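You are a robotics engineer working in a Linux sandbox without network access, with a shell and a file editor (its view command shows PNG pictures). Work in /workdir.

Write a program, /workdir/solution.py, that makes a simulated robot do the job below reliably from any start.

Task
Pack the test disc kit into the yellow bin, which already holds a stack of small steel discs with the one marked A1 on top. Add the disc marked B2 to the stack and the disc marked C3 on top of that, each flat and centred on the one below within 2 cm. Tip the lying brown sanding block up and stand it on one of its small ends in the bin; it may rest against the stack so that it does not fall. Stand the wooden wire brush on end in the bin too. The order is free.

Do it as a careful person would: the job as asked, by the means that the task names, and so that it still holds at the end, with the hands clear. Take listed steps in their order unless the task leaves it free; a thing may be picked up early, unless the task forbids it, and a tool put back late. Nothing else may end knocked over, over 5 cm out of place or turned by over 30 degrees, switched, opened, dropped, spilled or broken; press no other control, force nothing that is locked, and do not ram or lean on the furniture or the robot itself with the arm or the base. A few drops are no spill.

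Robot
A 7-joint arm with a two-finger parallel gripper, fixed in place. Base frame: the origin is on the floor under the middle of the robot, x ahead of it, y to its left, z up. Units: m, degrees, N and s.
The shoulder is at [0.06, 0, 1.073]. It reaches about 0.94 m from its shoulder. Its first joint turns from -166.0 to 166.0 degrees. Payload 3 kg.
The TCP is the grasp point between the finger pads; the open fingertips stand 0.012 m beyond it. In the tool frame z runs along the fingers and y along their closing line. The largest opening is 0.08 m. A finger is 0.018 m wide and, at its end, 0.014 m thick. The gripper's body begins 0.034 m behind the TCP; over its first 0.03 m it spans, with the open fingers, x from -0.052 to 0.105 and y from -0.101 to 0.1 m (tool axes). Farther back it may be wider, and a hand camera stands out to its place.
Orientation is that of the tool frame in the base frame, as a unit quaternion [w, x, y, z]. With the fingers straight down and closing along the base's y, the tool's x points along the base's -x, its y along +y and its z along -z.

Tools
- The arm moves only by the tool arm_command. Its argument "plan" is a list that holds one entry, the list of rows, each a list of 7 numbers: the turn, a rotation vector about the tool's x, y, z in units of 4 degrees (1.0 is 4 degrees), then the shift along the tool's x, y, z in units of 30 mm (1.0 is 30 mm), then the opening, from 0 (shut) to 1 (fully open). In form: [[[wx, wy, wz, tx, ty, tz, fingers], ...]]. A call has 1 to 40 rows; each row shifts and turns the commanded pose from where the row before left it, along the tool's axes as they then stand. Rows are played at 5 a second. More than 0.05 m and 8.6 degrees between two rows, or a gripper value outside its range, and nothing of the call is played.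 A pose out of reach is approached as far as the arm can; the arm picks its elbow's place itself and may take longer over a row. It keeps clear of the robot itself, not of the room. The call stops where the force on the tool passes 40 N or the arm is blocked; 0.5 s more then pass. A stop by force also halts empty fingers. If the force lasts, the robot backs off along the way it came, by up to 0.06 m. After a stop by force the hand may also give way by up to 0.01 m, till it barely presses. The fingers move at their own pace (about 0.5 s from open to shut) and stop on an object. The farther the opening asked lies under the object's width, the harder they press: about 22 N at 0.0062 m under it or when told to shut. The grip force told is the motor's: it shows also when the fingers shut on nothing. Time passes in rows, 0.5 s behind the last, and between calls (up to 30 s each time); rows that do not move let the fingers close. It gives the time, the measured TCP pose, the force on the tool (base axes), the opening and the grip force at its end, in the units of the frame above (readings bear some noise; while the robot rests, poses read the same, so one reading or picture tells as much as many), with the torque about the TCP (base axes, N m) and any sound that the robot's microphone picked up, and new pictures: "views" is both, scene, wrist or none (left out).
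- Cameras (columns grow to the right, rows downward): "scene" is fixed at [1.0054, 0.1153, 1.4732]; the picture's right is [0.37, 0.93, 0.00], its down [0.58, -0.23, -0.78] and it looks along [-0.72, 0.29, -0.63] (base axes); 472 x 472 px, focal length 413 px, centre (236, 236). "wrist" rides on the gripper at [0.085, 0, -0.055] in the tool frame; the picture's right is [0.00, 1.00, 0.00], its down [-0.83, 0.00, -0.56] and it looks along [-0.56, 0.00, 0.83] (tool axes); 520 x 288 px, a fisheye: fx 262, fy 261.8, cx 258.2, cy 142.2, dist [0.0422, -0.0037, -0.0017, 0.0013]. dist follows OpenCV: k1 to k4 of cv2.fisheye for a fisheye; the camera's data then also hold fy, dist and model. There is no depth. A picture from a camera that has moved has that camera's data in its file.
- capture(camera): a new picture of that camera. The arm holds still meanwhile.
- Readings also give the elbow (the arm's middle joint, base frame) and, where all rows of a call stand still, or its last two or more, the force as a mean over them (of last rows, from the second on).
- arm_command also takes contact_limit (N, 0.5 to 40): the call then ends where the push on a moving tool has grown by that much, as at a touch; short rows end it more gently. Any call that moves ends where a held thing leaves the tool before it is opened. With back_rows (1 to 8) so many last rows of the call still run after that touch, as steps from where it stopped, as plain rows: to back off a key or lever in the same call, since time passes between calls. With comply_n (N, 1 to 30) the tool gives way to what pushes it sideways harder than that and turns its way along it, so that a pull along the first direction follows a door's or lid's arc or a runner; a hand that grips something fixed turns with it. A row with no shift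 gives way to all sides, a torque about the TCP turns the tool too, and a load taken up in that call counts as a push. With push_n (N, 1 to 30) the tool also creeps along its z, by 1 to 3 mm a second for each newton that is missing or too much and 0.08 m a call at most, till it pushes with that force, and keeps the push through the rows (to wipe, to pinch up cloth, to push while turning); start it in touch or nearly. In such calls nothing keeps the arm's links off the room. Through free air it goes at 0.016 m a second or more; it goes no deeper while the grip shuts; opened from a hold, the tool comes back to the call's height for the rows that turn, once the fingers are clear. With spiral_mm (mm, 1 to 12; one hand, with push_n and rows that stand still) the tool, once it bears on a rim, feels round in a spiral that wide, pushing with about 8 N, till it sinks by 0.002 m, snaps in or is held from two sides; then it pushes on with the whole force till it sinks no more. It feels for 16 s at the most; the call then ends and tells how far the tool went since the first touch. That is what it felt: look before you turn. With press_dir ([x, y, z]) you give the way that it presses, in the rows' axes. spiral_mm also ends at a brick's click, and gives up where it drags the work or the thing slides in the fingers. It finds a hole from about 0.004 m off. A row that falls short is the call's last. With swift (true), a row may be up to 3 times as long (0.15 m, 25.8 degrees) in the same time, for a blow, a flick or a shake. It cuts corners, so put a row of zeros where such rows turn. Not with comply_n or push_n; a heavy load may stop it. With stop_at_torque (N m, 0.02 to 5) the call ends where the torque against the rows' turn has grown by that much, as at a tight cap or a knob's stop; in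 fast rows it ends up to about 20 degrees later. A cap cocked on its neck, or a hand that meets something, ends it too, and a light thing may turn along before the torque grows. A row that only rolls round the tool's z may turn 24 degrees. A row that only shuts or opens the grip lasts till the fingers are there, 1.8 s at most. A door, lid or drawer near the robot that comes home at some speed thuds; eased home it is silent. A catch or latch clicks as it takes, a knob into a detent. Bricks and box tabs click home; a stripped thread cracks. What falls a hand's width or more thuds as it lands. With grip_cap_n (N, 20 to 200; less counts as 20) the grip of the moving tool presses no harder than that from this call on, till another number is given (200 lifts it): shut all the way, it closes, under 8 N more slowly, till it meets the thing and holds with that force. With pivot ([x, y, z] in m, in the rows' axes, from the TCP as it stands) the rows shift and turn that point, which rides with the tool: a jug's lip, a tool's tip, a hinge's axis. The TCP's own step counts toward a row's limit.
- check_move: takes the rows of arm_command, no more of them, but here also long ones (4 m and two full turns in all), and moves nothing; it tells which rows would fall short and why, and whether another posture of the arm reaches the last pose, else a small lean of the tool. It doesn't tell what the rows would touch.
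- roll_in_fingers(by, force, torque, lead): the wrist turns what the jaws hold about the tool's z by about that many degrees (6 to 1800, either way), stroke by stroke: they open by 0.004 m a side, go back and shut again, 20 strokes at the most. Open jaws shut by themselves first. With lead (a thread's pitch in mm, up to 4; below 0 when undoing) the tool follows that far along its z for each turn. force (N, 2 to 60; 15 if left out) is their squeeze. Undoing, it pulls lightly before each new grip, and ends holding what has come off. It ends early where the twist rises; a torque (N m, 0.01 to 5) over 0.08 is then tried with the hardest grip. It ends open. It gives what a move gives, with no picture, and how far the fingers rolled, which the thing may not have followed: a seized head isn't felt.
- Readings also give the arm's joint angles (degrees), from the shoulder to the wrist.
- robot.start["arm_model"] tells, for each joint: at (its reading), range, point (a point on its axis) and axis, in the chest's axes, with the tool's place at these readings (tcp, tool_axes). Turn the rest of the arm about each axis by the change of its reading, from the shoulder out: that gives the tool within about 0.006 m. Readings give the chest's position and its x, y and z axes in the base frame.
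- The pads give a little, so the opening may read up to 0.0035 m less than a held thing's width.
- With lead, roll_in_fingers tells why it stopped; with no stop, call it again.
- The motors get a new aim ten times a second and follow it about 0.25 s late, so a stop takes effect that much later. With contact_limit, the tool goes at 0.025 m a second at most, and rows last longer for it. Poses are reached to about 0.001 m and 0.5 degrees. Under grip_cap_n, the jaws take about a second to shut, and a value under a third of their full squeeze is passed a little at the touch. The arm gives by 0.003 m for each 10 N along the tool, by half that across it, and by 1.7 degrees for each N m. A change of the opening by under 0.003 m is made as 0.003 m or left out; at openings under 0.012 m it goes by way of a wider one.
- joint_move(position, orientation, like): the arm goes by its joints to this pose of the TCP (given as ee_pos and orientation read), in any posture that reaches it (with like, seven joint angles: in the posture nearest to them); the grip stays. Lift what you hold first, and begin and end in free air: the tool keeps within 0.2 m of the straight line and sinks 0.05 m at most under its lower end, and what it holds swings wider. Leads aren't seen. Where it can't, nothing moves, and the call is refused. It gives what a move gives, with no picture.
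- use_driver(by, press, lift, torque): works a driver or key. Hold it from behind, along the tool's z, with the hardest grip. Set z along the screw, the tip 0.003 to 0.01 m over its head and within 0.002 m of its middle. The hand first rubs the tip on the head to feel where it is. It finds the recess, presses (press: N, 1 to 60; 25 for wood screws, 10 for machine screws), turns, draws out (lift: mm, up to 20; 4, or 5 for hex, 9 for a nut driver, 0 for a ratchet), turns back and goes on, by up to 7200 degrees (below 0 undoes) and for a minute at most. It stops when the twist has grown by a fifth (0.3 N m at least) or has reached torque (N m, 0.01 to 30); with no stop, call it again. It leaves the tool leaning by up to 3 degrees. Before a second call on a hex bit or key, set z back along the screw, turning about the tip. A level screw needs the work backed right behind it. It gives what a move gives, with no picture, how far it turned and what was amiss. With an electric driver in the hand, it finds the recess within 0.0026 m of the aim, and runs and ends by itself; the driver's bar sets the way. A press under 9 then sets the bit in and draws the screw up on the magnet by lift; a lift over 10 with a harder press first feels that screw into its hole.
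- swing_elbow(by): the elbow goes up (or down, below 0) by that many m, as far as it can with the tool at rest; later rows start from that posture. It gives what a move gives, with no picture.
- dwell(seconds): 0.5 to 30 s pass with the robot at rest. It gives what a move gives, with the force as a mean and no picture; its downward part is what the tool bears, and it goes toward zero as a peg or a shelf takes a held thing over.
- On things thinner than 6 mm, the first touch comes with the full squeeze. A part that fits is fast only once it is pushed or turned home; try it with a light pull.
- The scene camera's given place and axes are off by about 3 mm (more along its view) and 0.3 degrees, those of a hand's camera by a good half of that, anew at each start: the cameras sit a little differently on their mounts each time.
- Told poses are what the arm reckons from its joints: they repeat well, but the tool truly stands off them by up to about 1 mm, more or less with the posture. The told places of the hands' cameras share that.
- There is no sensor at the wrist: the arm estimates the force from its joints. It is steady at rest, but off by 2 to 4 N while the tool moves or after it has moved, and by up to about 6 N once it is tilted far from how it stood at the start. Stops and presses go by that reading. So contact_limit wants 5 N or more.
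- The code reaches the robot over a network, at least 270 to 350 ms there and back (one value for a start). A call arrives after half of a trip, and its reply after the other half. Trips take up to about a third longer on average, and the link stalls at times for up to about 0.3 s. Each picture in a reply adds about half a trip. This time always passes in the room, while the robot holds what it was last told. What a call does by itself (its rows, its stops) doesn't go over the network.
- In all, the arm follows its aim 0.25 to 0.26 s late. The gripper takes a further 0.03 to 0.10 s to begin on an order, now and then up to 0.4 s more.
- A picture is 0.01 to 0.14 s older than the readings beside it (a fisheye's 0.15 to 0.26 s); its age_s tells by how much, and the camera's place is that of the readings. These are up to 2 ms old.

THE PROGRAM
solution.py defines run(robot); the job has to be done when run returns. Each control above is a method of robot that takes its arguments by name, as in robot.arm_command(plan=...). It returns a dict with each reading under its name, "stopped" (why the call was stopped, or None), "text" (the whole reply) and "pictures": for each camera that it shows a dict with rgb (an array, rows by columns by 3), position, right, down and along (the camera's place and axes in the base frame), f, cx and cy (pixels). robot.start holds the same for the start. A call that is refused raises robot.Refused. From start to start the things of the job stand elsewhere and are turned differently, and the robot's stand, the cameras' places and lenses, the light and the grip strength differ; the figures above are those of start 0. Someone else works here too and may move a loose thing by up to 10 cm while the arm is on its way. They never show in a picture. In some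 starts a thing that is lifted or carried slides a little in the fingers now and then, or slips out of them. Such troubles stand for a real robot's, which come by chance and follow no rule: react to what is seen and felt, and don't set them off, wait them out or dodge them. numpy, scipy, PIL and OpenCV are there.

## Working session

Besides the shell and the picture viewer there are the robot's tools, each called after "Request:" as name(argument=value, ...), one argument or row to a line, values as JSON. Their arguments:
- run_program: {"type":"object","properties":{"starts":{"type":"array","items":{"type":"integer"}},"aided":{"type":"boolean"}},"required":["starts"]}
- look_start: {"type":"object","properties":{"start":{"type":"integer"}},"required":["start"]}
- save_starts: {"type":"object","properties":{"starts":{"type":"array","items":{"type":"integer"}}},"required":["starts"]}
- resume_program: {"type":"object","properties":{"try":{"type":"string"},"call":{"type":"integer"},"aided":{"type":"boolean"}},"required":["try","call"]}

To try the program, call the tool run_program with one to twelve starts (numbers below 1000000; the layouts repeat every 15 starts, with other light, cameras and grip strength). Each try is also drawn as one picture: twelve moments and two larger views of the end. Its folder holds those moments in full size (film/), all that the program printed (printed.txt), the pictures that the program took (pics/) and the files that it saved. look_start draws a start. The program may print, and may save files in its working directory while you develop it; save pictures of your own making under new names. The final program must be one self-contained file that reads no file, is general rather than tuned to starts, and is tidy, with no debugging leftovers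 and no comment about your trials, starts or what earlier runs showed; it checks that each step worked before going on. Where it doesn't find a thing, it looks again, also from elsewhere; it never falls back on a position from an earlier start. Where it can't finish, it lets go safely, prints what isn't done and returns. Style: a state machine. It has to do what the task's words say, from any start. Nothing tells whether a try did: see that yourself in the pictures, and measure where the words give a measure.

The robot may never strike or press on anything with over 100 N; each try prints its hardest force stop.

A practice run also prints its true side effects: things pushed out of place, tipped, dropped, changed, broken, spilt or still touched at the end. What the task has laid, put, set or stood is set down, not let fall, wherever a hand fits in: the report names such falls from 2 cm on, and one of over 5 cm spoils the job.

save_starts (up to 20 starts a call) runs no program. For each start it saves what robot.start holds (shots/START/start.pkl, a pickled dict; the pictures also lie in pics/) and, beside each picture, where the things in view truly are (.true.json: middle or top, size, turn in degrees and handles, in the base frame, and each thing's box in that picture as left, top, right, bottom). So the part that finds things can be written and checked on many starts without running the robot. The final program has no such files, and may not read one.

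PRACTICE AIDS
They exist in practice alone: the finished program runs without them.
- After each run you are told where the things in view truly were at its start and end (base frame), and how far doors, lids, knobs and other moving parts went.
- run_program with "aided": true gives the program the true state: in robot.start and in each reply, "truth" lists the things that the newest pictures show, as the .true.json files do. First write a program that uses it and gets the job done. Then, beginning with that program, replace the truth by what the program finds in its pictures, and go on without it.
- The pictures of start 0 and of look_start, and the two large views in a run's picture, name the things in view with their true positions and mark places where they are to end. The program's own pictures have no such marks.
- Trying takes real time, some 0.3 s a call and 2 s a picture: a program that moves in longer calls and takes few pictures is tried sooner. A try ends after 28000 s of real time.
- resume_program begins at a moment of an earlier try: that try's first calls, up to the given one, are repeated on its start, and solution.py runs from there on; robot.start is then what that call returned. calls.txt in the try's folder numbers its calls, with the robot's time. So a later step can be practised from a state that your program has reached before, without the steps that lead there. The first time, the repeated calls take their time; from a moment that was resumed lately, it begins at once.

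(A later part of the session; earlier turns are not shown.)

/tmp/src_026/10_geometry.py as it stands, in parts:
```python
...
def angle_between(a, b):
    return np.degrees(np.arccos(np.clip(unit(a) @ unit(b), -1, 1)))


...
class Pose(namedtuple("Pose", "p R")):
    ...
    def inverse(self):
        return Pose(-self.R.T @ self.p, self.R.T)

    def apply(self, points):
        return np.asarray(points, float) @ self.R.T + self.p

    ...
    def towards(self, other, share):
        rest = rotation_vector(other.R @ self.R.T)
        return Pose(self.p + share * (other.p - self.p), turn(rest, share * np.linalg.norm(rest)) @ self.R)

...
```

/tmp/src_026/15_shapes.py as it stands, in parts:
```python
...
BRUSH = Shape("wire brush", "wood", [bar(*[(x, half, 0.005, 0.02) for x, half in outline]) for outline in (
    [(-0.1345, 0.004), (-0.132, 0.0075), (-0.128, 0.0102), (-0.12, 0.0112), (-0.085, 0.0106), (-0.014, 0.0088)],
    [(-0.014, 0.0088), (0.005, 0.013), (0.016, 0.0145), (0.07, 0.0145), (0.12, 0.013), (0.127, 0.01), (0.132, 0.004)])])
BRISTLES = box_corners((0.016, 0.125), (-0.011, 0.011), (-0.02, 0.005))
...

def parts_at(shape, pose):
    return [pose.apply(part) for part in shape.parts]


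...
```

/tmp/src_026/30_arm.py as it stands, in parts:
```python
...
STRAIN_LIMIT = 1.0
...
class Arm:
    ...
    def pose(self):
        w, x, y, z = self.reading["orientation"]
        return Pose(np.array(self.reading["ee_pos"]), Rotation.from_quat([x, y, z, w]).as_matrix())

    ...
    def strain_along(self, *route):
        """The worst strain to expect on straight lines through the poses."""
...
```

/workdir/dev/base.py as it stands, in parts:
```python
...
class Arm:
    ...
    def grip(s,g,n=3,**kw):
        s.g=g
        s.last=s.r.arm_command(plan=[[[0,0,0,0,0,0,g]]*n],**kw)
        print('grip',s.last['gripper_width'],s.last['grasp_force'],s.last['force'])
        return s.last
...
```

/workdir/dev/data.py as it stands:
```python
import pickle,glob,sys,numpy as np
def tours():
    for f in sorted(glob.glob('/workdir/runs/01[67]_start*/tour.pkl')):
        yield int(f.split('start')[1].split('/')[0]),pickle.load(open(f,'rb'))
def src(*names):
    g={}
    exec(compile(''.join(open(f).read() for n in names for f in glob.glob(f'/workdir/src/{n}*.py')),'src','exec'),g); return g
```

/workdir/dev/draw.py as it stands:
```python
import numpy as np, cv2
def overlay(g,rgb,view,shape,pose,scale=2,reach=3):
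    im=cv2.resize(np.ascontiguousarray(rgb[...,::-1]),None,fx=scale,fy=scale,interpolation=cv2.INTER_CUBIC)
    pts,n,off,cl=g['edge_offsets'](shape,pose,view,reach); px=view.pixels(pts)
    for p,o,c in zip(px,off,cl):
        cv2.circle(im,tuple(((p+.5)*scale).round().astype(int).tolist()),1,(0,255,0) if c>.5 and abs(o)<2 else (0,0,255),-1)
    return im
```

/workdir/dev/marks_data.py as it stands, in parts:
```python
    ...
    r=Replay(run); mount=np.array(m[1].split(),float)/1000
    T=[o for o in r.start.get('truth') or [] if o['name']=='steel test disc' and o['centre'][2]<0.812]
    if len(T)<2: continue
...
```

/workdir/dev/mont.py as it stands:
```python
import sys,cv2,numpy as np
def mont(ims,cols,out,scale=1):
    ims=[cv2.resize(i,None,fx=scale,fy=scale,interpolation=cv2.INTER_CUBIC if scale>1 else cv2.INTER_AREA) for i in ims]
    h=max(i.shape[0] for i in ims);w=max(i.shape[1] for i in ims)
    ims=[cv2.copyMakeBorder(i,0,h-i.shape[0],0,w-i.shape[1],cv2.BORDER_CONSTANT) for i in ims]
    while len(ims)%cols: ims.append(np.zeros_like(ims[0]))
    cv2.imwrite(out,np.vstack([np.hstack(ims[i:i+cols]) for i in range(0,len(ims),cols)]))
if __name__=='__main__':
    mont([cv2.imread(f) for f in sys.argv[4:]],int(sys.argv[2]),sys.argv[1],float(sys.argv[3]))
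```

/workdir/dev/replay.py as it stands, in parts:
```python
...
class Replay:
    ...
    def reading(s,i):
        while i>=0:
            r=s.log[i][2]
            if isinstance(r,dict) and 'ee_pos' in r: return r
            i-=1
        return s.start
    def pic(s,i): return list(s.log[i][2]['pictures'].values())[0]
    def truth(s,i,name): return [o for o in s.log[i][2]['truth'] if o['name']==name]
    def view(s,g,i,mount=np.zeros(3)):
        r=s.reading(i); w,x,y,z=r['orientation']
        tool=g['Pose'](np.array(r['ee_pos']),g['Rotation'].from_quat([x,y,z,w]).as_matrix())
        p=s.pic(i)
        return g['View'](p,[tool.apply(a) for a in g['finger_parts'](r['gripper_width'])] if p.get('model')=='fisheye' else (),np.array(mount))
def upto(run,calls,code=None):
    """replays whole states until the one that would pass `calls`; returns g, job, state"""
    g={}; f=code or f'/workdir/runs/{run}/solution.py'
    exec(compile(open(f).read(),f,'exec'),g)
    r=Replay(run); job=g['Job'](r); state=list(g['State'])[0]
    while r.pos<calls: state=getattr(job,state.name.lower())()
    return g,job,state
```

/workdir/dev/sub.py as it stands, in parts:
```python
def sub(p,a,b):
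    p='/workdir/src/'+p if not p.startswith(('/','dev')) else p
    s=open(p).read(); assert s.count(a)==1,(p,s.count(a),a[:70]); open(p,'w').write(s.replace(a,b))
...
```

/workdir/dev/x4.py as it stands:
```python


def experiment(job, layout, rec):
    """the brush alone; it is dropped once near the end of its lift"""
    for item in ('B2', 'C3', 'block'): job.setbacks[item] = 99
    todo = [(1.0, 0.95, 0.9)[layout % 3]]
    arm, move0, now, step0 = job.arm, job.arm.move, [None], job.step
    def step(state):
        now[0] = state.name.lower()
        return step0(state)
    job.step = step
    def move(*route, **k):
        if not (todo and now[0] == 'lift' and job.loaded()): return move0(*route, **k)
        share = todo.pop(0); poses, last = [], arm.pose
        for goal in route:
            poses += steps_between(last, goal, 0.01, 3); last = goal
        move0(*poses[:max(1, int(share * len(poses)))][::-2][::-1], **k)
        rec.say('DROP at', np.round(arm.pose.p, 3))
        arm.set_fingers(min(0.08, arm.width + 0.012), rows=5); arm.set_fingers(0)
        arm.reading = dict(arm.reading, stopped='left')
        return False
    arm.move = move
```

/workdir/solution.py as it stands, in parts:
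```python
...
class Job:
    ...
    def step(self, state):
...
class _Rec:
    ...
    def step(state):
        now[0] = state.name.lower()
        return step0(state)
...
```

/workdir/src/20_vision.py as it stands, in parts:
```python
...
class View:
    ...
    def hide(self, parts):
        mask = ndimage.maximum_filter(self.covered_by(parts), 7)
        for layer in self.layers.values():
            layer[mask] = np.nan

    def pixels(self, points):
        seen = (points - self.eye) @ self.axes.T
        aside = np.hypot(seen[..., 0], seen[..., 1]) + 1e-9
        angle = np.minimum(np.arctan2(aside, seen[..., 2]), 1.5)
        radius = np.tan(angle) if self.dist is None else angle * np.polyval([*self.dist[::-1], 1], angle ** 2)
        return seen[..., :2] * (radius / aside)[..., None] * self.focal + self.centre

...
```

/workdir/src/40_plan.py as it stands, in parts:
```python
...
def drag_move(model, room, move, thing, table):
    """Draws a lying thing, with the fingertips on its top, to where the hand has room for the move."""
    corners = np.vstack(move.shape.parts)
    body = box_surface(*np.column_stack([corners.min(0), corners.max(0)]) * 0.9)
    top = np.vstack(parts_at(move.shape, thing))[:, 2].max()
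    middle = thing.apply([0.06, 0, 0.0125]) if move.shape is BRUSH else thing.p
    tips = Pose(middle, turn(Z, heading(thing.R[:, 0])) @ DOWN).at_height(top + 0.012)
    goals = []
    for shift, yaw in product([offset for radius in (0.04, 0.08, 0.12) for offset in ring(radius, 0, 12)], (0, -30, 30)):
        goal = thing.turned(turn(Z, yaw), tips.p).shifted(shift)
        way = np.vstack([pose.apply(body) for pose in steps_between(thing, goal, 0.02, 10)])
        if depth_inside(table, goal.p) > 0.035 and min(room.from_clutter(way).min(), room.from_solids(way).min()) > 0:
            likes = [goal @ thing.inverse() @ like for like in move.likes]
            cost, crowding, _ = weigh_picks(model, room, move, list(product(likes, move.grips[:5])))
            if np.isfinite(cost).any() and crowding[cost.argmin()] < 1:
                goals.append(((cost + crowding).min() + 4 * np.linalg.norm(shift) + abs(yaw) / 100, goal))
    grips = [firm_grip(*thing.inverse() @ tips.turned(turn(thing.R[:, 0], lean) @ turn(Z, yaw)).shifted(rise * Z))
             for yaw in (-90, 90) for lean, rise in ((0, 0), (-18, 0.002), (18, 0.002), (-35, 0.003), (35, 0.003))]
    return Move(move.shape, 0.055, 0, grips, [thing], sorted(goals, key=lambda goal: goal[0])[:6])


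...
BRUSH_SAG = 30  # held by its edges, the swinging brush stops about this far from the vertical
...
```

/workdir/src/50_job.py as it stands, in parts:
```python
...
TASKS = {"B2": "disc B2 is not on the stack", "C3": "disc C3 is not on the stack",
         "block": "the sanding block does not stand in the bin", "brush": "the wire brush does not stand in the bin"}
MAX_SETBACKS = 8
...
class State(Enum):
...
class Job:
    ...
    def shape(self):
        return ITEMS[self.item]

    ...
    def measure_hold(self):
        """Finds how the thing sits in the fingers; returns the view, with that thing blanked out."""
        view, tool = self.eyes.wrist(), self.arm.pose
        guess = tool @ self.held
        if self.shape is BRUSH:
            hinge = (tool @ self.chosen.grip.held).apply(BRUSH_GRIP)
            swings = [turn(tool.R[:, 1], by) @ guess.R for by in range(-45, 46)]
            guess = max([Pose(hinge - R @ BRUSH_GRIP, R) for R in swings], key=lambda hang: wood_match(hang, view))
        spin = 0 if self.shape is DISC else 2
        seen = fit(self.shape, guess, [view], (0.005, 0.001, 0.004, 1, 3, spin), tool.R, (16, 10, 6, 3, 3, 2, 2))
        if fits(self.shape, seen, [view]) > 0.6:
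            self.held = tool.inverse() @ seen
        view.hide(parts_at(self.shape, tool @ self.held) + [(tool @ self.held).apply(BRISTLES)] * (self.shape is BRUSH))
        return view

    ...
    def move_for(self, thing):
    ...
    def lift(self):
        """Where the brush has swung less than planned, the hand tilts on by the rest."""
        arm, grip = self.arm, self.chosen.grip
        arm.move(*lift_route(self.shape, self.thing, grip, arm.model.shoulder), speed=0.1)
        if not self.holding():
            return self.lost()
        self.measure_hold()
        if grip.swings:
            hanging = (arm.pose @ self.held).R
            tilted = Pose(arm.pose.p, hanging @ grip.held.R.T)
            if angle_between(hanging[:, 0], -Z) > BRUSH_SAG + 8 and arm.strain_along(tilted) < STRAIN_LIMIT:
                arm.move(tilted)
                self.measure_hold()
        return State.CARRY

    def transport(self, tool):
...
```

```bash
cd /workdir; export OMP_NUM_THREADS=1; cat > /tmp/d.py <<'E'
import sys; sys.path.insert(0,'/workdir/dev')
from replay import *
from itertools import product
for run,n in (('028_start10',54),('028_start12',54)):
    g,job,state=upto(run,n); m=job.arm.model; t=job.thing
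    move=job.move_for(t); picks=list(product(move.likes,move.grips))
    cost,crowd,_=g['weigh_picks'](m,job.room,move,picks)
    print(run,state,t.p.round(3),t.R[:,0].round(2)); print(cost.reshape(-1,5).round(1).T); print(crowd.reshape(-1,5).round(1).T)
    print([g['weigh_goals'](m,job.room,move,a.held)[0].round(1) for a in move.grips[:5]])
    print([np.round((t@a.tool).p,3) for a in move.grips[:20:5]], np.round(g['rotation_vector'](t.R.T@g['turn'](g['Z'],g['heading'](t.R[:,0]))),1))
E
python /tmp/d.py
```

```text
Traceback (most recent call last):
  File "/tmp/d.py", line 5, in <module>
    g,job,state=upto(run,n); m=job.arm.model; t=job.thing
                ~~~~^^^^^^^
  File "/workdir/dev/replay.py", line 38, in upto
    while r.pos<calls: state=getattr(job,state.name.lower())()
                             ~~~~~~~~~~~~~~~~~~~~~~~~~~~~~~~^^
  File "/workdir/runs/028_start10/solution.py", line 1181, in find
    view = self.look(level(hint) + (TABLE + 0.02) * Z, (0.29 if self.shape is DISC else 0.34) * Z)
  File "/workdir/runs/028_start10/solution.py", line 1061, in look
    return self.eyes.look(target, offset, self.free_air(), **options)
           ~~~~~~~~~~~~~~^^^^^^^^^^^^^^^^^^^^^^^^^^^^^^^^^^^^^^^^^^^^
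  File "/workdir/runs/028_start10/solution.py", line 916, in look
    if strain[k] < STRAIN_LIMIT and self.rise(lowest) and arm.jump(poses[k], postures[k]):
                                                          ~~~~~~~~^^^^^^^^^^^^^^^^^^^^^^^
  File "/workdir/runs/028_start10/solution.py", line 573, in jump
    self.reading = self.robot.joint_move(position=pose.p.tolist(), orientation=[w, x, y, z],
                   ~~~~~~~~~~~~~~~~~~~~~^^^^^^^^^^^^^^^^^^^^^^^^^^^^^^^^^^^^^^^^^^^^^^^^^^^^
  File "/workdir/dev/replay.py", line 15, in call
    assert n==name,(s.pos,n,name)
           ^^^^^^^
AssertionError: (12, 'capture', 'joint_move')
```

```bash
cd /workdir; export OMP_NUM_THREADS=1; cat >> dev/replay.py <<'E'
def upto_x(run,calls):
    """like upto, with the run's own experiment hook"""
    g={}; f=f'/workdir/runs/{run}/solution.py'
    exec(compile(open(f).read(),f,'exec'),g)
    r=Replay(run); r.say=lambda *a:None; job=g['Job'](r); state=list(g['State'])[0]
    g['experiment'](job,g['_layout'](r),r)
    while r.pos<calls: state=job.step(state)
    return g,job,state
E
sed -i 's/upto(run,n)/upto_x(run,n)/' /tmp/d.py; python /tmp/d.py
```

```text
brush: slipped out of the fingers
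brush: drawn into the open
028_start10 State.DRAG [0.322 0.585 0.82 ] [ 0.64 -0.77  0.  ]
[[inf inf inf inf inf inf inf inf inf inf inf inf]
 [inf inf inf inf inf inf inf inf inf inf inf inf]
 [inf inf inf inf inf inf inf inf inf inf inf inf]
 [inf inf inf inf inf inf inf inf inf inf inf inf]
 [inf inf inf inf inf inf inf inf inf inf inf inf]]
[[inf inf inf inf inf inf inf inf inf inf inf inf]
 [inf inf inf inf inf inf inf inf inf inf inf inf]
 [inf inf inf inf inf inf inf inf inf inf inf inf]
 [inf inf inf inf inf inf inf inf inf inf inf inf]
 [inf inf inf inf inf inf inf inf inf inf inf inf]]
[array([inf, 1.2, inf, inf]), array([inf, inf, inf, inf]), array([inf, inf, inf, inf]), array([inf, inf, inf, inf]), array([inf, inf, inf, inf])]
[array([0.251, 0.669, 0.817]), array([0.249, 0.671, 0.817]), array([0.252, 0.668, 0.817]), array([0.254, 0.666, 0.816])] [-180.    0.    0.]
brush: slipped out of the fingers
brush: drawn into the open
028_start12 State.DRAG [0.415 0.49  0.82 ] [ 0.7  -0.71  0.  ]
[[inf inf inf inf inf inf inf inf inf inf inf inf]
 [inf inf inf inf inf inf inf inf inf inf inf inf]
 [inf inf inf inf inf inf inf inf inf inf inf inf]
 [inf inf inf inf inf inf inf inf inf inf inf inf]
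 [inf inf inf inf inf inf inf inf inf inf inf inf]]
[[inf inf inf inf inf inf inf inf inf inf inf inf]
 [inf inf inf inf inf inf inf inf inf inf inf inf]
 [inf inf inf inf inf inf inf inf inf inf inf inf]
 [inf inf inf inf inf inf inf inf inf inf inf inf]
 [inf inf inf inf inf inf inf inf inf inf inf inf]]
[array([0. , 0.3, 0.1, 0.4]), array([0.1, 0.4, 0.2, 0.5]), array([0.2, 0.5, 0.3, 0.6]), array([0.5, 1.2, 0.6, 0.7]), array([0.5, 1. , 0.6, 0.8])]
[array([0.338, 0.568, 0.817]), array([0.336, 0.569, 0.817]), array([0.339, 0.566, 0.817]), array([0.341, 0.565, 0.816])] [-180.    0.    0.]
```

```bash
cd /workdir; cat > /tmp/d2.py <<'E'
import sys; sys.path.insert(0,'/workdir/dev')
from replay import *
for run,name,p0 in (('028_start6','sanding block',(.406,.331)),('028_start10','steel test disc',(.28,.49)),('028_start12','sanding block',(.427,.378))):
    r=Replay(run); last=None; print(run)
    for i,(n,k,x) in enumerate(r.log):
        if n=='capture':
            t=[o for o in r.truth(i,name) if np.linalg.norm(np.subtract(o['centre'][:2],p0))<.15]
            if t and (last is None or np.linalg.norm(np.subtract(t[0]['centre'],last))>0.003):
                last=t[0]['centre']; print(' ',i,last,r.reading(i)['ee_pos'],[o['centre'] for o in r.truth(i,'wire brush')])
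E
python /tmp/d2.py; sed -n '/DROP/,$p' runs/028_start6/trace.txt | cut -c1-150
```

```text
028_start6
  0 [0.406, 0.331, 0.815] [0.404, 0.0883, 1.2003] [[0.617, 0.405, 0.82]]
  29 [0.298, 0.378, 0.815] [0.208, 0.5139, 1.1108] [[0.409, 0.309, 0.818]]
028_start10
  0 [0.303, 0.484, 0.81] [0.2407, 0.3704, 1.1708] [[0.486, 0.714, 0.82]]
  49 [0.218, 0.51, 0.81] [0.3731, 0.5818, 1.0715] [[0.324, 0.583, 0.818]]
028_start12
  0 [0.427, 0.378, 0.815] [0.4011, 0.0862, 1.1541] [[0.626, 0.527, 0.82]]
  29 [0.414, 0.366, 0.815] [0.2497, 0.5511, 1.108] [[0.416, 0.49, 0.818]]
DROP at [0.541 0.357 1.195]
    26 SOUND
28 t=70 brush LIFT -> CHECK miss [163.0, 80.4, 275.5] tilt 178 slid [0. 0. 0.] [0. 0. 0.] w 0.0496 
32 t=76 brush CHECK -> CHOOSE  bin0.90
35 t=82 brush FIND -> PLAN miss [-5.8, 15.1, -5.0] tilt 178 w 0.0795 wir0.42 wir0.63 wir0.80 wir0.46 wir0.61
39 t=88 brush PLAN -> GRASP miss [-9.3, 1.4, -5.0] tilt 178 w 0.0795 cost 1.26 crowd 0.69 lean 15 held [0. 0.] 
50 t=115 brush GRASP -> CHOOSE miss [-9.9, -0.1, -5.0] tilt 178 w 0.0496 wir0.80 wir0.66
53 t=118 brush FIND -> PLAN miss [1.0, 1.0, 2.0] tilt 178 w 0.0795 wir0.87 wir0.74 wir0.74 wir0.57 wir0.56
57 t=124 brush PLAN -> GRASP miss [1.0, 0.3, 2.0] tilt 178 w 0.0795 cost 2.14 crowd 1.50 lean 15 held [-0.21 -1.  ] 
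64 t=145 brush GRASP -> LIFT miss [0.7, -1.2, 2.0] tilt 178 w 0.0227 wir0.92 wir0.95
66 t=151 brush LIFT -> CARRY miss [0.9, 4.3, 0.8] tilt 100 slid [39.3 -0.6 10.2] [ 0.1 18.7 -0.5] w 0.0224 wir0.99
69 t=155 brush CARRY -> SET_DOWN miss [-0.5, 2.5, 0.6] tilt 98 slid [41.6 -0.3  9.8] [-0.1 19.3 -0.8] w 0.0224 wir1.00 AIM 1.00 1.00 [-0.3  0.2]
    72 arm_command STOP stopped in row 12: the force on the tool changed by as much  [0.2753, 0.4374, 1.0578] [-0.6, -1.8, 0.8] 0.0224
74 t=170 brush SET_DOWN -> CHECK  foot [-50.1  84.4   5. ] back 9.6
80 t=176 brush CHECK -> CHOOSE brush [-52.0, 100.0, 137.0] [1.1, 1.5, -0.0] tilt 100 foot [-50.   88.    4.9] back 10.7 wir0.83 wir0.50 wir0.83 wir0.8
80 t=176 brush FINISH -> END  
real 428
```

```bash
cd /workdir; cat > /tmp/e.py <<'E'
import sys; sys.path.insert(0,'/workdir/dev')
from sub import sub
P='/workdir/src/40_plan.py'; J='/workdir/src/50_job.py'; S='/workdir/src/15_shapes.py'
sub(S,'''def parts_at(shape, pose):
    return [pose.apply(part) for part in shape.parts]
''','''def parts_at(shape, pose, bristles=False):
    return [pose.apply(part) for part in shape.parts + [BRISTLES] * (bristles and shape is BRUSH)]
''')
sub(P,"top = np.vstack(parts_at(move.shape, thing))[:, 2].max()","top = np.vstack(parts_at(move.shape, thing, bristles=True))[:, 2].max()")
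sub(J,"view.hide(parts_at(self.shape, tool @ self.held) + [(tool @ self.held).apply(BRISTLES)] * (self.shape is BRUSH))","view.hide(parts_at(self.shape, tool @ self.held, bristles=True))")
sub(J,'''        if grip.swings:
            hanging = (arm.pose @ self.held).R
            tilted = Pose(arm.pose.p, hanging @ grip.held.R.T)
            if angle_between(hanging[:, 0], -Z) > BRUSH_SAG + 8 and arm.strain_along(tilted) < STRAIN_LIMIT:
                arm.move(tilted)
                self.measure_hold()
        return State.CARRY
''','''        for _ in range(2 if grip.swings else 0):
            hanging, wanted = (arm.pose @ self.held).R, (arm.pose @ grip.held).R
            tilts = [arm.pose.towards(Pose(arm.pose.p, hanging @ grip.held.R.T), share) for share in (1, 0.7, 0.4)]
            tilts = [tilted for tilted in tilts if arm.strain_along(tilted) < STRAIN_LIMIT]
            if not tilts or angle_between(hanging[:, 0], -Z) < angle_between(wanted[:, 0], -Z) + 8:
                break
            arm.move(tilts[0])
            self.measure_hold()
        return State.CARRY
''')
E
python /tmp/e.py; python - <<'E'
s=open('/workdir/dev/x4.py').read()
s=s.replace("    for item in ('B2', 'C3', 'block'): job.setbacks[item] = 99\n","").replace("now[0] == 'lift' and","now[0] == 'lift' and job.item == 'brush' and")
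open('/workdir/dev/x5.py','w').write(s)
E
grep -n 'BRISTLES' src/*.py; ./build.sh dev dev/x5.py
```

```text
src/15_shapes.py:26:BRISTLES = box_corners((0.016, 0.125), (-0.011, 0.011), (-0.02, 0.005))
src/15_shapes.py:37:    return [pose.apply(part) for part in shape.parts + [BRISTLES] * (bristles and shape is BRUSH)]
src/20_vision.py:83:    parts = shape.parts + [BRISTLES] * (shape is BRUSH and bool(eye[2] < 0))
src/20_vision.py:97:        if part is not BRISTLES:
src/20_vision.py:231:        mask &= ~view.covered_by([brush.apply(BRISTLES)])
1531 solution.py
```

Request:
run_program(
  starts=[1,3,7,8,10,11,12,13,14,0],
  aided=true,
)

```text
start 1: the program ran to its end; ended at 532 s after 263 calls; force stops 0; side effects: none; picture: runs/029_start1/film.png
truly, at the start (base frame, m): steel test disc middle [0.553, 0.393, 0.81], turned -88.0 degrees; steel test disc middle [0.246, 0.505, 0.874], turned -30.0 degrees; steel test disc middle [0.42, 0.593, 0.81], turned -101.0 degrees; sanding block middle [0.427, 0.273, 0.815], turned 175.0 degrees; parts bin middle [0.307, 0.47, 0.862], turned 60.0 degrees; wire brush middle [0.643, 0.569, 0.82], turned 143.0 degrees; steel test disc middle [0.246, 0.505, 0.854], turned -30.0 degrees; steel test disc middle [0.247, 0.505, 0.834], turned -30.0 degrees; steel test disc middle [0.247, 0.505, 0.814], turned -30.0 degrees
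truly, at the end (base frame, m): steel test disc middle [0.247, 0.505, 0.894], turned -101.0 degrees; steel test disc middle [0.247, 0.505, 0.874], turned -30.0 degrees; steel test disc middle [0.247, 0.505, 0.914], turned 169.0 degrees; sanding block middle [0.335, 0.454, 0.859], turned -30.0 degrees; parts bin middle [0.307, 0.47, 0.862], turned 60.0 degrees; wire brush middle [0.569, 0.331, 0.814], turned -157.0 degrees; steel test disc middle [0.247, 0.505, 0.854], turned -30.0 degrees; steel test disc middle [0.247, 0.505, 0.834], turned -30.0 degrees; steel test disc middle [0.247, 0.505, 0.814], turned -30.0 degrees; kitchen scale tare button middle [0.36, 0.707, 0.819], slid to -0.0 (shut 0.0, open 0.002); kitchen scale middle [0.382, 0.806, 0.809], turned -45.0 degrees
truly, parts that move: kitchen scale tare button slides from 0 (shut) to 2 (open) mm: -0 at the start, -0 to -0 on the way, -0 at the end; mould cleaner bottle trigger turns from 0 (shut) to 20 (open) degrees: -0 at the start, -0 to -0 on the way, -0 at the end
B2: could not get at it, or it has moved
brush: slipped out of the fingers
brush: could not get at it, or it has moved
brush: has shifted in the fingers
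brush: did not land where it should
brush: did not land where it should
brush: did not land where it should
brush: did not land where it should
brush: did not land where it should
brush: cannot be put down as it is held
packed ['A1', 'B2', 'C3', 'block']

start 3: the program ran to its end; ended at 587 s after 283 calls; force stops 0; side effects: wire brush was dropped, not set down; picture: runs/029_start3/film.png
truly, at the start (base frame, m): steel test disc middle [0.561, 0.408, 0.81], turned -159.0 degrees; steel test disc middle [0.207, 0.51, 0.874], turned -35.0 degrees; steel test disc middle [0.388, 0.578, 0.81], turned -82.0 degrees; sanding block middle [0.527, 0.166, 0.815], turned -8.0 degrees; parts bin middle [0.264, 0.47, 0.862], turned 55.0 degrees; wire brush middle [0.555, 0.527, 0.82], turned -42.0 degrees
truly, at the end (base frame, m): steel test disc middle [0.207, 0.511, 0.894], turned -114.0 degrees; steel test disc middle [0.207, 0.51, 0.874], turned -35.0 degrees; steel test disc middle [0.206, 0.511, 0.914], turned -41.0 degrees; sanding block middle [0.291, 0.451, 0.859], turned -35.0 degrees; parts bin middle [0.264, 0.47, 0.862], turned 55.0 degrees; wire brush middle [0.414, 0.48, 0.815], turned -79.0 degrees; steel test disc middle [0.207, 0.51, 0.854], turned -35.0 degrees; steel test disc middle [0.207, 0.51, 0.834], turned -35.0 degrees; steel test disc middle [0.207, 0.51, 0.814], turned -35.0 degrees; kitchen scale tare button middle [0.254, 0.671, 0.819], slid to -0.0 (shut 0.0, open 0.002); kitchen scale middle [0.275, 0.771, 0.809], turned -45.0 degrees; tool steel powder jar middle [0.551, 0.75, 0.854], turned -57.0 degrees; stainless steel powder jar middle [0.636, 0.665, 0.854], turned -37.0 degrees
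truly, parts that move: kitchen scale tare button slides from 0 (shut) to 2 (open) mm: -0 at the start, -0 to -0 on the way, -0 at the end; mould cleaner bottle trigger turns from 0 (shut) to 20 (open) degrees: -0 at the start, -0 to -0 on the way, -0 at the end
C3: could not get at it, or it has moved
brush: slipped out of the fingers
brush: drawn into the open
brush: drawn into the open
brush: drawn into the open
brush: drawn into the open
brush: has shifted in the fingers
brush: has shifted in the fingers
brush: has shifted in the fingers
brush: cannot be put down as it is held
packed ['A1', 'B2', 'C3', 'block']

start 7: the program ran to its end; ended at 378 s after 195 calls; force stops 0; side effects: none; picture: runs/029_start7/film.png
truly, at the start (base frame, m): steel test disc middle [0.564, 0.29, 0.81], turned 99.0 degrees; steel test disc middle [0.114, 0.47, 0.874], turned 52.0 degrees; steel test disc middle [0.466, 0.537, 0.81], turned -122.0 degrees; sanding block middle [0.245, 0.39, 0.815], turned 56.0 degrees; parts bin middle [0.157, 0.525, 0.862], turned 142.0 degrees; wire brush middle [0.52, 0.635, 0.82], turned -49.0 degrees; steel test disc middle [0.115, 0.47, 0.854], turned 52.0 degrees
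truly, at the end (base frame, m): steel test disc middle [0.115, 0.469, 0.894], turned 83.0 degrees; steel test disc middle [0.114, 0.47, 0.874], turned 52.0 degrees; steel test disc middle [0.114, 0.468, 0.914], turned -122.0 degrees; sanding block middle [0.175, 0.551, 0.859], turned -134.0 degrees; parts bin middle [0.157, 0.525, 0.862], turned 142.0 degrees; wire brush middle [0.054, 0.478, 0.937], turned 53.0 degrees; steel test disc middle [0.115, 0.47, 0.854], turned 52.0 degrees; steel test disc middle [0.115, 0.47, 0.834], turned 52.0 degrees; steel test disc middle [0.115, 0.47, 0.814], turned 52.0 degrees
truly, parts that move: kitchen scale tare button slides from 0 (shut) to 2 (open) mm: -0 at the start, -0 to -0 on the way, -0 at the end; mould cleaner bottle trigger turns from 0 (shut) to 20 (open) degrees: -0 at the start, -0 to -0 on the way, -0 at the end
block: drawn into the open
brush: slipped out of the fingers
packed ['A1', 'B2', 'C3', 'block', 'brush']

start 8: the program ran to its end; ended at 397 s after 193 calls; force stops 0; side effects: none; picture: runs/029_start8/film.png
truly, at the start (base frame, m): steel test disc middle [0.596, 0.475, 0.81], turned 98.0 degrees; steel test disc middle [0.307, 0.575, 0.874], turned 165.0 degrees; steel test disc middle [0.466, 0.7, 0.81], turned 138.0 degrees; sanding block middle [0.455, 0.378, 0.815], turned 163.0 degrees; parts bin middle [0.239, 0.593, 0.862], turned -105.0 degrees; wire brush middle [0.638, 0.586, 0.82], turned 124.0 degrees
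truly, at the end (base frame, m): steel test disc middle [0.307, 0.574, 0.894], turned 81.0 degrees; steel test disc middle [0.307, 0.575, 0.874], turned 165.0 degrees; steel test disc middle [0.307, 0.574, 0.914], turned -163.0 degrees; sanding block middle [0.21, 0.602, 0.859], turned 168.0 degrees; parts bin middle [0.239, 0.593, 0.862], turned -105.0 degrees; wire brush middle [0.35, 0.618, 0.937], turned 166.0 degrees; steel test disc middle [0.307, 0.575, 0.854], turned 165.0 degrees; steel test disc middle [0.307, 0.575, 0.834], turned 165.0 degrees; steel test disc middle [0.307, 0.575, 0.814], turned 165.0 degrees; kitchen scale tare button middle [0.324, 0.742, 0.819], slid to -0.0 (shut 0.0, open 0.002)
truly, parts that move: kitchen scale tare button slides from 0 (shut) to 2 (open) mm: -0 at the start, -0 to -0 on the way, -0 at the end; mould cleaner bottle trigger turns from 0 (shut) to 20 (open) degrees: -0 at the start, -0 to -0 on the way, -0 at the end
B2: could not get at it, or it has moved
brush: slipped out of the fingers
packed ['A1', 'B2', 'C3', 'block', 'brush']

start 10: the program ran to its end; ended at 411 s after 210 calls; force stops 0; side effects: none; picture: runs/029_start10/film.png
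truly, at the start (base frame, m): steel test disc middle [0.506, 0.327, 0.81], turned -159.0 degrees; steel test disc middle [0.02, 0.717, 0.874], turned -45.0 degrees; steel test disc middle [0.303, 0.484, 0.81], turned 140.0 degrees; sanding block middle [0.44, 0.175, 0.815], turned 124.0 degrees; parts bin middle [0.069, 0.668, 0.862], turned 45.0 degrees; wire brush middle [0.486, 0.714, 0.82], turned -25.0 degrees
truly, at the end (base frame, m): steel test disc middle [0.02, 0.719, 0.894], turned -69.0 degrees; steel test disc middle [0.02, 0.717, 0.874], turned -45.0 degrees; steel test disc middle [0.019, 0.72, 0.914], turned 154.0 degrees; sanding block middle [0.091, 0.646, 0.859], turned -43.0 degrees; parts bin middle [0.069, 0.668, 0.862], turned 45.0 degrees; wire brush middle [-0.032, 0.708, 0.936], turned -67.0 degrees; steel test disc middle [0.02, 0.717, 0.854], turned -45.0 degrees; steel test disc middle [0.02, 0.717, 0.834], turned -45.0 degrees; steel test disc middle [0.02, 0.717, 0.814], turned -45.0 degrees; kitchen scale tare button middle [0.254, 0.742, 0.819], slid to -0.0 (shut 0.0, open 0.002); kitchen scale middle [0.276, 0.841, 0.809], turned -45.0 degrees
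truly, parts that move: kitchen scale tare button slides from 0 (shut) to 2 (open) mm: -0 at the start, -0 to -0 on the way, -0 at the end
brush: slipped out of the fingers
brush: drawn into the open
brush: did not land where it should
packed ['A1', 'B2', 'C3', 'block', 'brush']

start 11: the program ran to its end; ended at 395 s after 202 calls; force stops 0; side effects: none; picture: runs/029_start11/film.png
truly, at the start (base frame, m): steel test disc middle [0.504, 0.408, 0.81], turned 24.0 degrees; steel test disc middle [0.204, 0.465, 0.874], turned -80.0 degrees; steel test disc middle [0.408, 0.671, 0.81], turned -154.0 degrees; sanding block middle [0.566, 0.255, 0.815], turned -35.0 degrees; parts bin middle [0.216, 0.396, 0.862], turned 10.0 degrees; wire brush middle [0.543, 0.538, 0.82], turned -40.0 degrees; steel test disc middle [0.204, 0.465, 0.854], turned -80.0 degrees; steel test disc middle [0.204, 0.465, 0.834], turned -80.0 degrees; steel test disc middle [0.204, 0.465, 0.814], turned -80.0 degrees
truly, at the end (base frame, m): steel test disc middle [0.205, 0.467, 0.894], turned 39.0 degrees; steel test disc middle [0.204, 0.465, 0.874], turned -80.0 degrees; steel test disc middle [0.205, 0.468, 0.914], turned 176.0 degrees; sanding block middle [0.222, 0.366, 0.859], turned -73.0 degrees; parts bin middle [0.216, 0.396, 0.862], turned 10.0 degrees; wire brush middle [0.088, 0.496, 0.818], turned -126.0 degrees; steel test disc middle [0.204, 0.465, 0.854], turned -80.0 degrees; steel test disc middle [0.204, 0.465, 0.834], turned -80.0 degrees; kitchen scale tare button middle [0.254, 0.671, 0.819], slid to -0.0 (shut 0.0, open 0.002); kitchen scale middle [0.275, 0.771, 0.809], turned -45.0 degrees
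truly, parts that move: kitchen scale tare button slides from 0 (shut) to 2 (open) mm: -0 at the start, -0 to -0 on the way, -0 at the end; mould cleaner bottle trigger turns from 0 (shut) to 20 (open) degrees: -0 at the start, -0 to -0 on the way, -0 at the end
brush: slipped out of the fingers
brush: did not land where it should
brush: does not stand as it should
brush: no room for the hand
brush: no room for the hand
packed ['A1', 'B2', 'C3', 'block']

start 12: the program ran to its end; ended at 419 s after 211 calls; force stops 0; side effects: none; picture: runs/029_start12/film.png
truly, at the start (base frame, m): steel test disc middle [0.551, 0.478, 0.81], turned -130.0 degrees; steel test disc middle [0.283, 0.469, 0.874], turned 132.0 degrees; steel test disc middle [0.548, 0.323, 0.81], turned 34.0 degrees; sanding block middle [0.427, 0.378, 0.815], turned -106.0 degrees; parts bin middle [0.237, 0.521, 0.862], turned -138.0 degrees; wire brush middle [0.626, 0.527, 0.82], turned -42.0 degrees
truly, at the end (base frame, m): steel test disc middle [0.282, 0.469, 0.894], turned -40.0 degrees; steel test disc middle [0.283, 0.469, 0.874], turned 132.0 degrees; steel test disc middle [0.282, 0.47, 0.914], turned 49.0 degrees; sanding block middle [0.217, 0.545, 0.859], turned 135.0 degrees; parts bin middle [0.237, 0.521, 0.862], turned -138.0 degrees; wire brush middle [0.341, 0.48, 0.936], turned 130.0 degrees; steel test disc middle [0.283, 0.469, 0.854], turned 132.0 degrees; steel test disc middle [0.283, 0.469, 0.834], turned 132.0 degrees; steel test disc middle [0.283, 0.469, 0.814], turned 132.0 degrees; kitchen scale tare button middle [0.324, 0.671, 0.819], slid to -0.0 (shut 0.0, open 0.002)
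truly, parts that move: kitchen scale tare button slides from 0 (shut) to 2 (open) mm: -0 at the start, -0 to -0 on the way, -0 at the end
block: could not get at it, or it has moved
brush: slipped out of the fingers
brush: drawn into the open
packed ['A1', 'B2', 'C3', 'block', 'brush']

start 13: the program ran to its end; ended at 398 s after 196 calls; force stops 0; side effects: none; picture: runs/029_start13/film.png
truly, at the start (base frame, m): steel test disc middle [0.614, 0.43, 0.81], turned -111.0 degrees; steel test disc middle [0.198, 0.511, 0.874], turned -21.0 degrees; steel test disc middle [0.42, 0.684, 0.81], turned 121.0 degrees; sanding block middle [0.44, 0.342, 0.815], turned -95.0 degrees; parts bin middle [0.264, 0.486, 0.862], turned 69.0 degrees; wire brush middle [0.626, 0.598, 0.82], turned -42.0 degrees; steel test disc middle [0.198, 0.511, 0.854], turned -21.0 degrees; steel test disc middle [0.198, 0.511, 0.834], turned -21.0 degrees; steel test disc middle [0.198, 0.511, 0.814], turned -21.0 degrees
truly, at the end (base frame, m): steel test disc middle [0.197, 0.511, 0.894], turned -81.0 degrees; steel test disc middle [0.198, 0.511, 0.874], turned -21.0 degrees; steel test disc middle [0.197, 0.512, 0.914], turned 137.0 degrees; sanding block middle [0.293, 0.474, 0.859], turned 150.0 degrees; parts bin middle [0.264, 0.486, 0.862], turned 69.0 degrees; wire brush middle [0.188, 0.563, 0.937], turned -1.0 degrees; steel test disc middle [0.198, 0.511, 0.854], turned -21.0 degrees; steel test disc middle [0.198, 0.511, 0.834], turned -21.0 degrees; steel test disc middle [0.198, 0.511, 0.814], turned -21.0 degrees; kitchen scale tare button middle [0.324, 0.742, 0.819], slid to -0.0 (shut 0.0, open 0.002)
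truly, parts that move: kitchen scale tare button slides from 0 (shut) to 2 (open) mm: -0 at the start, -0 to -0 on the way, -0 at the end
brush: slipped out of the fingers
brush: did not land where it should
brush: did not land where it should
packed ['A1', 'B2', 'C3', 'block', 'brush']

start 14: the program ran to its end; ended at 508 s after 268 calls; force stops 0; side effects: none; picture: runs/029_start14/film.png
truly, at the start (base frame, m): steel test disc middle [0.578, 0.421, 0.81], turned 74.0 degrees; steel test disc middle [0.3, 0.367, 0.874], turned 94.0 degrees; steel test disc middle [0.391, 0.658, 0.81], turned 60.0 degrees; sanding block middle [0.509, 0.309, 0.815], turned -148.0 degrees; parts bin middle [0.295, 0.436, 0.862], turned -176.0 degrees; wire brush middle [0.579, 0.537, 0.82], turned -45.0 degrees; steel test disc middle [0.3, 0.367, 0.854], turned 94.0 degrees; steel test disc middle [0.3, 0.367, 0.834], turned 94.0 degrees
truly, at the end (base frame, m): steel test disc middle [0.3, 0.365, 0.894], turned 88.0 degrees; steel test disc middle [0.3, 0.366, 0.874], turned 94.0 degrees; steel test disc middle [0.299, 0.366, 0.914], turned 31.0 degrees; sanding block middle [0.293, 0.467, 0.859], turned 93.0 degrees; parts bin middle [0.295, 0.436, 0.862], turned -176.0 degrees; wire brush middle [0.389, 0.346, 0.928], turned 27.0 degrees; steel test disc middle [0.3, 0.367, 0.854], turned 94.0 degrees; steel test disc middle [0.3, 0.367, 0.834], turned 94.0 degrees; steel test disc middle [0.3, 0.367, 0.814], turned 94.0 degrees; kitchen scale tare button middle [0.289, 0.707, 0.819], slid to -0.0 (shut 0.0, open 0.002)
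truly, parts that move: kitchen scale tare button slides from 0 (shut) to 2 (open) mm: -0 at the start, -0 to -0 on the way, -0 at the end; mould cleaner bottle trigger turns from 0 (shut) to 20 (open) degrees: -0 at the start, -0 to -0 on the way, -0 at the end
B2: the hand met something
brush: slipped out of the fingers
brush: drawn into the open
brush: the hand met something
brush: does not stand as it should
brush: not found
packed ['A1', 'B2', 'C3', 'block']

start 0: the program ran to its end; ended at 396 s after 197 calls; force stops 0; side effects: none; picture: runs/029_start0/film.png
truly, at the start (base frame, m): steel test disc middle [0.44, 0.745, 0.81], turned 133.0 degrees; steel test disc middle [0.109, 0.595, 0.874], turned 89.0 degrees; steel test disc middle [0.327, 0.554, 0.81], turned -151.0 degrees; sanding block middle [0.578, 0.247, 0.815], turned -180.0 degrees; parts bin middle [0.11, 0.665, 0.862], turned 179.0 degrees; wire brush middle [0.528, 0.513, 0.82], turned -157.0 degrees; steel test disc middle [0.109, 0.595, 0.854], turned 89.0 degrees; steel test disc middle [0.109, 0.595, 0.834], turned 89.0 degrees
truly, at the end (base frame, m): steel test disc middle [0.109, 0.596, 0.894], turned -122.0 degrees; steel test disc middle [0.109, 0.595, 0.874], turned 89.0 degrees; steel test disc middle [0.109, 0.595, 0.914], turned -152.0 degrees; sanding block middle [0.111, 0.696, 0.859], turned 100.0 degrees; parts bin middle [0.11, 0.665, 0.862], turned 179.0 degrees; wire brush middle [0.159, 0.563, 0.936], turned 85.0 degrees; steel test disc middle [0.109, 0.595, 0.854], turned 89.0 degrees; steel test disc middle [0.109, 0.595, 0.834], turned 89.0 degrees; steel test disc middle [0.109, 0.595, 0.814], turned 89.0 degrees
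truly, parts that move: kitchen scale tare button slides from 0 (shut) to 2 (open) mm: -0 at the start, -0 to -0 on the way, -0 at the end; mould cleaner bottle trigger turns from 0 (shut) to 20 (open) degrees: -0 at the start, -0 to -0 on the way, -0 at the end
B2: not between the fingers
brush: slipped out of the fingers
brush: has shifted in the fingers
packed ['A1', 'B2', 'C3', 'block', 'brush']
```

```bash
cd /workdir; for s in 1 3 11 14 13 10; do echo == $s; sed -n '/DROP/,$p' runs/029_start$s/trace.txt | grep 'LIFT ->\|CARRY ->\|SET_DOWN ->\|GRASP -> LIFT' | tail -n +2 | head -8 | sed 's/brush //' | cut -c1-170; done
```

```text
== 1
194 t=376 GRASP -> LIFT miss [3.8, -0.8, -2.0] tilt 88 w 0.0139 wir1.00 wir0.92
198 t=386 LIFT -> CARRY miss [22.4, 12.2, -53.6] tilt 87 slid [ 59.9   1.3 -11.6] [-2.  32.   1.6] w 0.0139 wir1.00 wir0.73
201 t=390 CARRY -> CARRY miss [39.1, 66.4, -10.8] tilt 98 slid [37.9  2.8 -1.5] [-3.2 18.1  1.2] w 0.0139 wir0.67
204 t=394 CARRY -> SET_DOWN miss [35.9, 53.1, -27.9] tilt 99 slid [45.9  3.5 -2.6] [-3.6 23.8  0.6] w 0.0139 wir0.69 AIM nan 0.98 [-0.3  0.3]
209 t=410 SET_DOWN -> CARRY  wir0.67
212 t=413 CARRY -> SET_DOWN miss [28.9, 66.4, -33.6] tilt 100 slid [35.3  4.3  1.4] [-3.8 17.  -2.2] w 0.0139 wir0.64 AIM nan 1.00 [0. 0.]
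217 t=428 SET_DOWN -> CARRY  wir0.66
220 t=431 CARRY -> SET_DOWN miss [62.6, 54.6, -34.9] tilt 100 slid [51.4  5.6 -2.9] [-4.6 23.8 -1.7] w 0.0135 wir0.68 AIM nan 0.68 [-0.3  0.2]
== 3
249 t=520 GRASP -> LIFT miss [-3.8, 0.4, -2.0] tilt 88 w 0.0137 wir1.00 wir0.91
253 t=530 LIFT -> CARRY miss [0.9, -14.5, -45.7] tilt 90 slid [ 89.8  -1.4 -31. ] [ 1.4 49.5 -1.4] w 0.0137 wir0.74 wir0.75
256 t=537 CARRY -> CARRY miss [-38.0, -57.5, -8.3] tilt 99 slid [ 71.2  -2.6 -17.1] [ 2.4 36.5 -1.8] w 0.0137 wir0.68
259 t=540 CARRY -> CARRY miss [-60.7, -62.1, -28.2] tilt 100 slid [51.9 -3.3 -5.1] [ 2.7 22.9 -0.8] w 0.0137 wir0.69
262 t=544 CARRY -> CARRY miss [-20.6, -44.2, -37.8] tilt 101 slid [ 79.7  -2.1 -19.9] [ 2.6 41.7 -0.5] w 0.0137 wir0.79
262 t=544 CARRY -> PUT_BACK miss [-20.6, -44.2, -37.8] tilt 101 slid [ 79.7  -2.1 -19.9] [ 2.6 41.7 -0.5] w 0.0137 
== 11
161 t=323 GRASP -> LIFT miss [-3.7, 1.6, -2.0] tilt 88 w 0.0137 wir1.00 wir0.98
167 t=336 LIFT -> CARRY miss [16.0, 11.3, -23.9] tilt 90 slid [ 58.9  -0.5 -11.2] [-0.6 30.8 -0.8] w 0.0137 wir1.00 wir1.00 wir0.99
171 t=347 CARRY -> SET_DOWN miss [25.5, 0.1, 2.7] tilt 97 slid [51.3  0.2 -8.4] [-1.  30.5 -0.5] w 0.0137 wir1.00 AIM nan nan [0. 0.]
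175 t=352 SET_DOWN -> CARRY  wir1.00
178 t=355 CARRY -> SET_DOWN miss [25.1, 0.3, 2.0] tilt 98 slid [51.2  0.3 -8.4] [-1.2 30.9 -1.5] w 0.0137 wir1.00 AIM nan 0.97 [-0.3 -0.3]
183 t=370 SET_DOWN -> CHECK  foot [-50.4  83.8  -2. ] back 9.7
== 14
216 t=410 GRASP -> LIFT miss [3.2, 1.8, -2.0] tilt 88 w 0.0137 wir1.00 wir0.61
222 t=423 LIFT -> CARRY miss [6.5, -23.8, -16.4] tilt 92 slid [ 88.7  -0.  -35.8] [-0.3 54.7  0.3] w 0.0137 wir0.77 wir0.89 wir1.00
225 t=430 CARRY -> SET_DOWN miss [-33.4, 1.2, 1.7] tilt 98 slid [ 85.3  -0.7 -30.4] [-0.3 48.8 -0.2] w 0.0137 wir0.95 AIM nan nan [0. 0.]
230 t=446 SET_DOWN -> CHECK  foot [-53.1  83.8  -6.4] back 9.6
== 13
164 t=341 GRASP -> LIFT miss [-1.8, 3.5, -2.0] tilt 90 w 0.0135 wir1.00 wir0.98
168 t=352 LIFT -> CARRY miss [-8.3, 4.7, -3.5] tilt 87 slid [-13.7   0.3  -1.1] [-0.5 -2.1  0.2] w 0.0139 wir0.90 wir0.97
171 t=357 CARRY -> SET_DOWN miss [6.8, 12.5, 4.2] tilt 98 slid [-19.2   0.5  -2.4] [-0.8 -6.2 -0. ] w 0.0139 wir0.96 AIM 1.00 0.77 [-0.4  0.5]
175 t=362 SET_DOWN -> CARRY  wir0.95
178 t=366 CARRY -> SET_DOWN miss [5.0, 7.5, 2.4] tilt 98 slid [-13.6   1.4  -1.3] [-1.3 -4.7 -0.3] w 0.0139 wir0.92 AIM nan 0.74 [0.1 0.3]
182 t=371 SET_DOWN -> CARRY  wir0.99
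185 t=375 CARRY -> SET_DOWN miss [3.1, 5.2, 1.1] tilt 98 slid [-10.7   1.6   1.2] [-1.7  0.2 -1.2] w 0.0139 wir1.00 AIM 1.00 0.97 [-0.4  0.2]
190 t=390 SET_DOWN -> CHECK  foot [49.  89.1  6.2] back 9.0
== 10
185 t=365 GRASP -> LIFT miss [-4.2, 1.3, -2.0] tilt 88 w 0.0138 wir1.00 wir1.00
189 t=375 LIFT -> CARRY miss [-5.7, 3.9, -6.9] tilt 90 slid [-6.2 -0.5 -1.7] [ 0.5 -1.   0. ] w 0.0138 wir1.00 wir0.96
192 t=381 CARRY -> SET_DOWN miss [-5.7, -8.9, -0.5] tilt 97 slid [-13.8  -0.5  -4.2] [ 0.8 -4.6  0.5] w 0.0138 wir0.96 AIM 1.00 0.81 [0.  0.1]
196 t=386 SET_DOWN -> CARRY  wir1.00
199 t=388 CARRY -> SET_DOWN miss [-2.9, -5.7, -1.5] tilt 99 slid [-10.   -1.3  -1.4] [ 1.3 -1.   1.7] w 0.0138 wir1.00 AIM 1.00 0.67 [-0.1  0.1]
204 t=403 SET_DOWN -> CHECK  foot [-50.9  83.6   2.2] back 9.6
```

```bash
cd /workdir; export OMP_NUM_THREADS=1; cat dev/draw.py | head -30; cat > /tmp/d3.py <<'E'
import sys; sys.path.insert(0,'/workdir/dev')
from replay import *
ims=[]
for run,n in (('029_start1',204),('029_start3',256),('029_start11',178),('029_start14',225),('029_start13',171),('029_start10',192)):
    g,job,state=upto_x(run,n); r=job.robot; i=n-1
    assert r.log[i][0]=='capture'
    v=r.view(g,i,job.eyes.mount_error); im=np.array(r.pic(i)['rgb']).copy(); im=cv2.resize(im,None,fx=1.5,fy=1.5)
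    pose=job.arm.pose@job.held; pts,_=g['silhouette'](g['BRUSH'],pose.inverse().apply(v.eye))
    for p in v.pixels(pose.apply(pts)): cv2.circle(im,tuple(np.round((p+.5)*1.5).astype(int).tolist()),1,(0,255,0),-1)
    t=r.truth(i,'wire brush')[0]; c=job.arm.pose.inverse().apply(t['centre'])
    print(run,'true centre in tool',c.round(3),'est',job.held.p.round(3),'axis',job.held.R[:,0].round(2),'planned',job.chosen.grip.held.R[:,0].round(2), 'hand lean',round(g['angle_between'](job.arm.pose.R[:,2],-g['Z'])))
    ims.append(im)
cv2.imwrite('/tmp/a.png',np.vstack([np.hstack(ims[:3]),np.hstack(ims[3:])])[...,::-1])
E
python /tmp/d3.py | grep true
```

```text
import numpy as np, cv2
def overlay(g,rgb,view,shape,pose,scale=2,reach=3):
    im=cv2.resize(np.ascontiguousarray(rgb[...,::-1]),None,fx=scale,fy=scale,interpolation=cv2.INTER_CUBIC)
    pts,n,off,cl=g['edge_offsets'](shape,pose,view,reach); px=view.pixels(pts)
    for p,o,c in zip(px,off,cl):
        cv2.circle(im,tuple(((p+.5)*scale).round().astype(int).tolist()),1,(0,255,0) if c>.5 and abs(o)<2 else (0,0,255),-1)
    return im
029_start1 true centre in tool [ 0.092 -0.009  0.067] est [ 0.036 -0.008  0.109] axis [0.32 0.06 0.94] planned [-0.09  0.    1.  ] hand lean 18
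029_start3 true centre in tool [0.104 0.008 0.04 ] est [0.062 0.009 0.095] axis [ 0.52 -0.05  0.85] planned [-0.09  0.    1.  ] hand lean 46
029_start11 true centre in tool [ 0.065 -0.008  0.095] est [ 0.042 -0.012  0.104] axis [0.44 0.01 0.9 ] planned [-0.09  0.    1.  ] hand lean 25
029_start14 true centre in tool [ 0.098 -0.009  0.057] est [ 0.076 -0.013  0.082] axis [0.69 0.   0.72] planned [-0.09  0.    1.  ] hand lean 50
029_start13 true centre in tool [-0.015 -0.009  0.115] est [-0.029 -0.012  0.11 ] axis [-0.19  0.01  0.98] planned [-0.09  0.    1.  ] hand lean 12
029_start10 true centre in tool [-0.036  0.009  0.106] est [-0.046  0.011  0.104] axis [-0.37 -0.02  0.93] planned [-0.29  0.    0.96] hand lean 21
```

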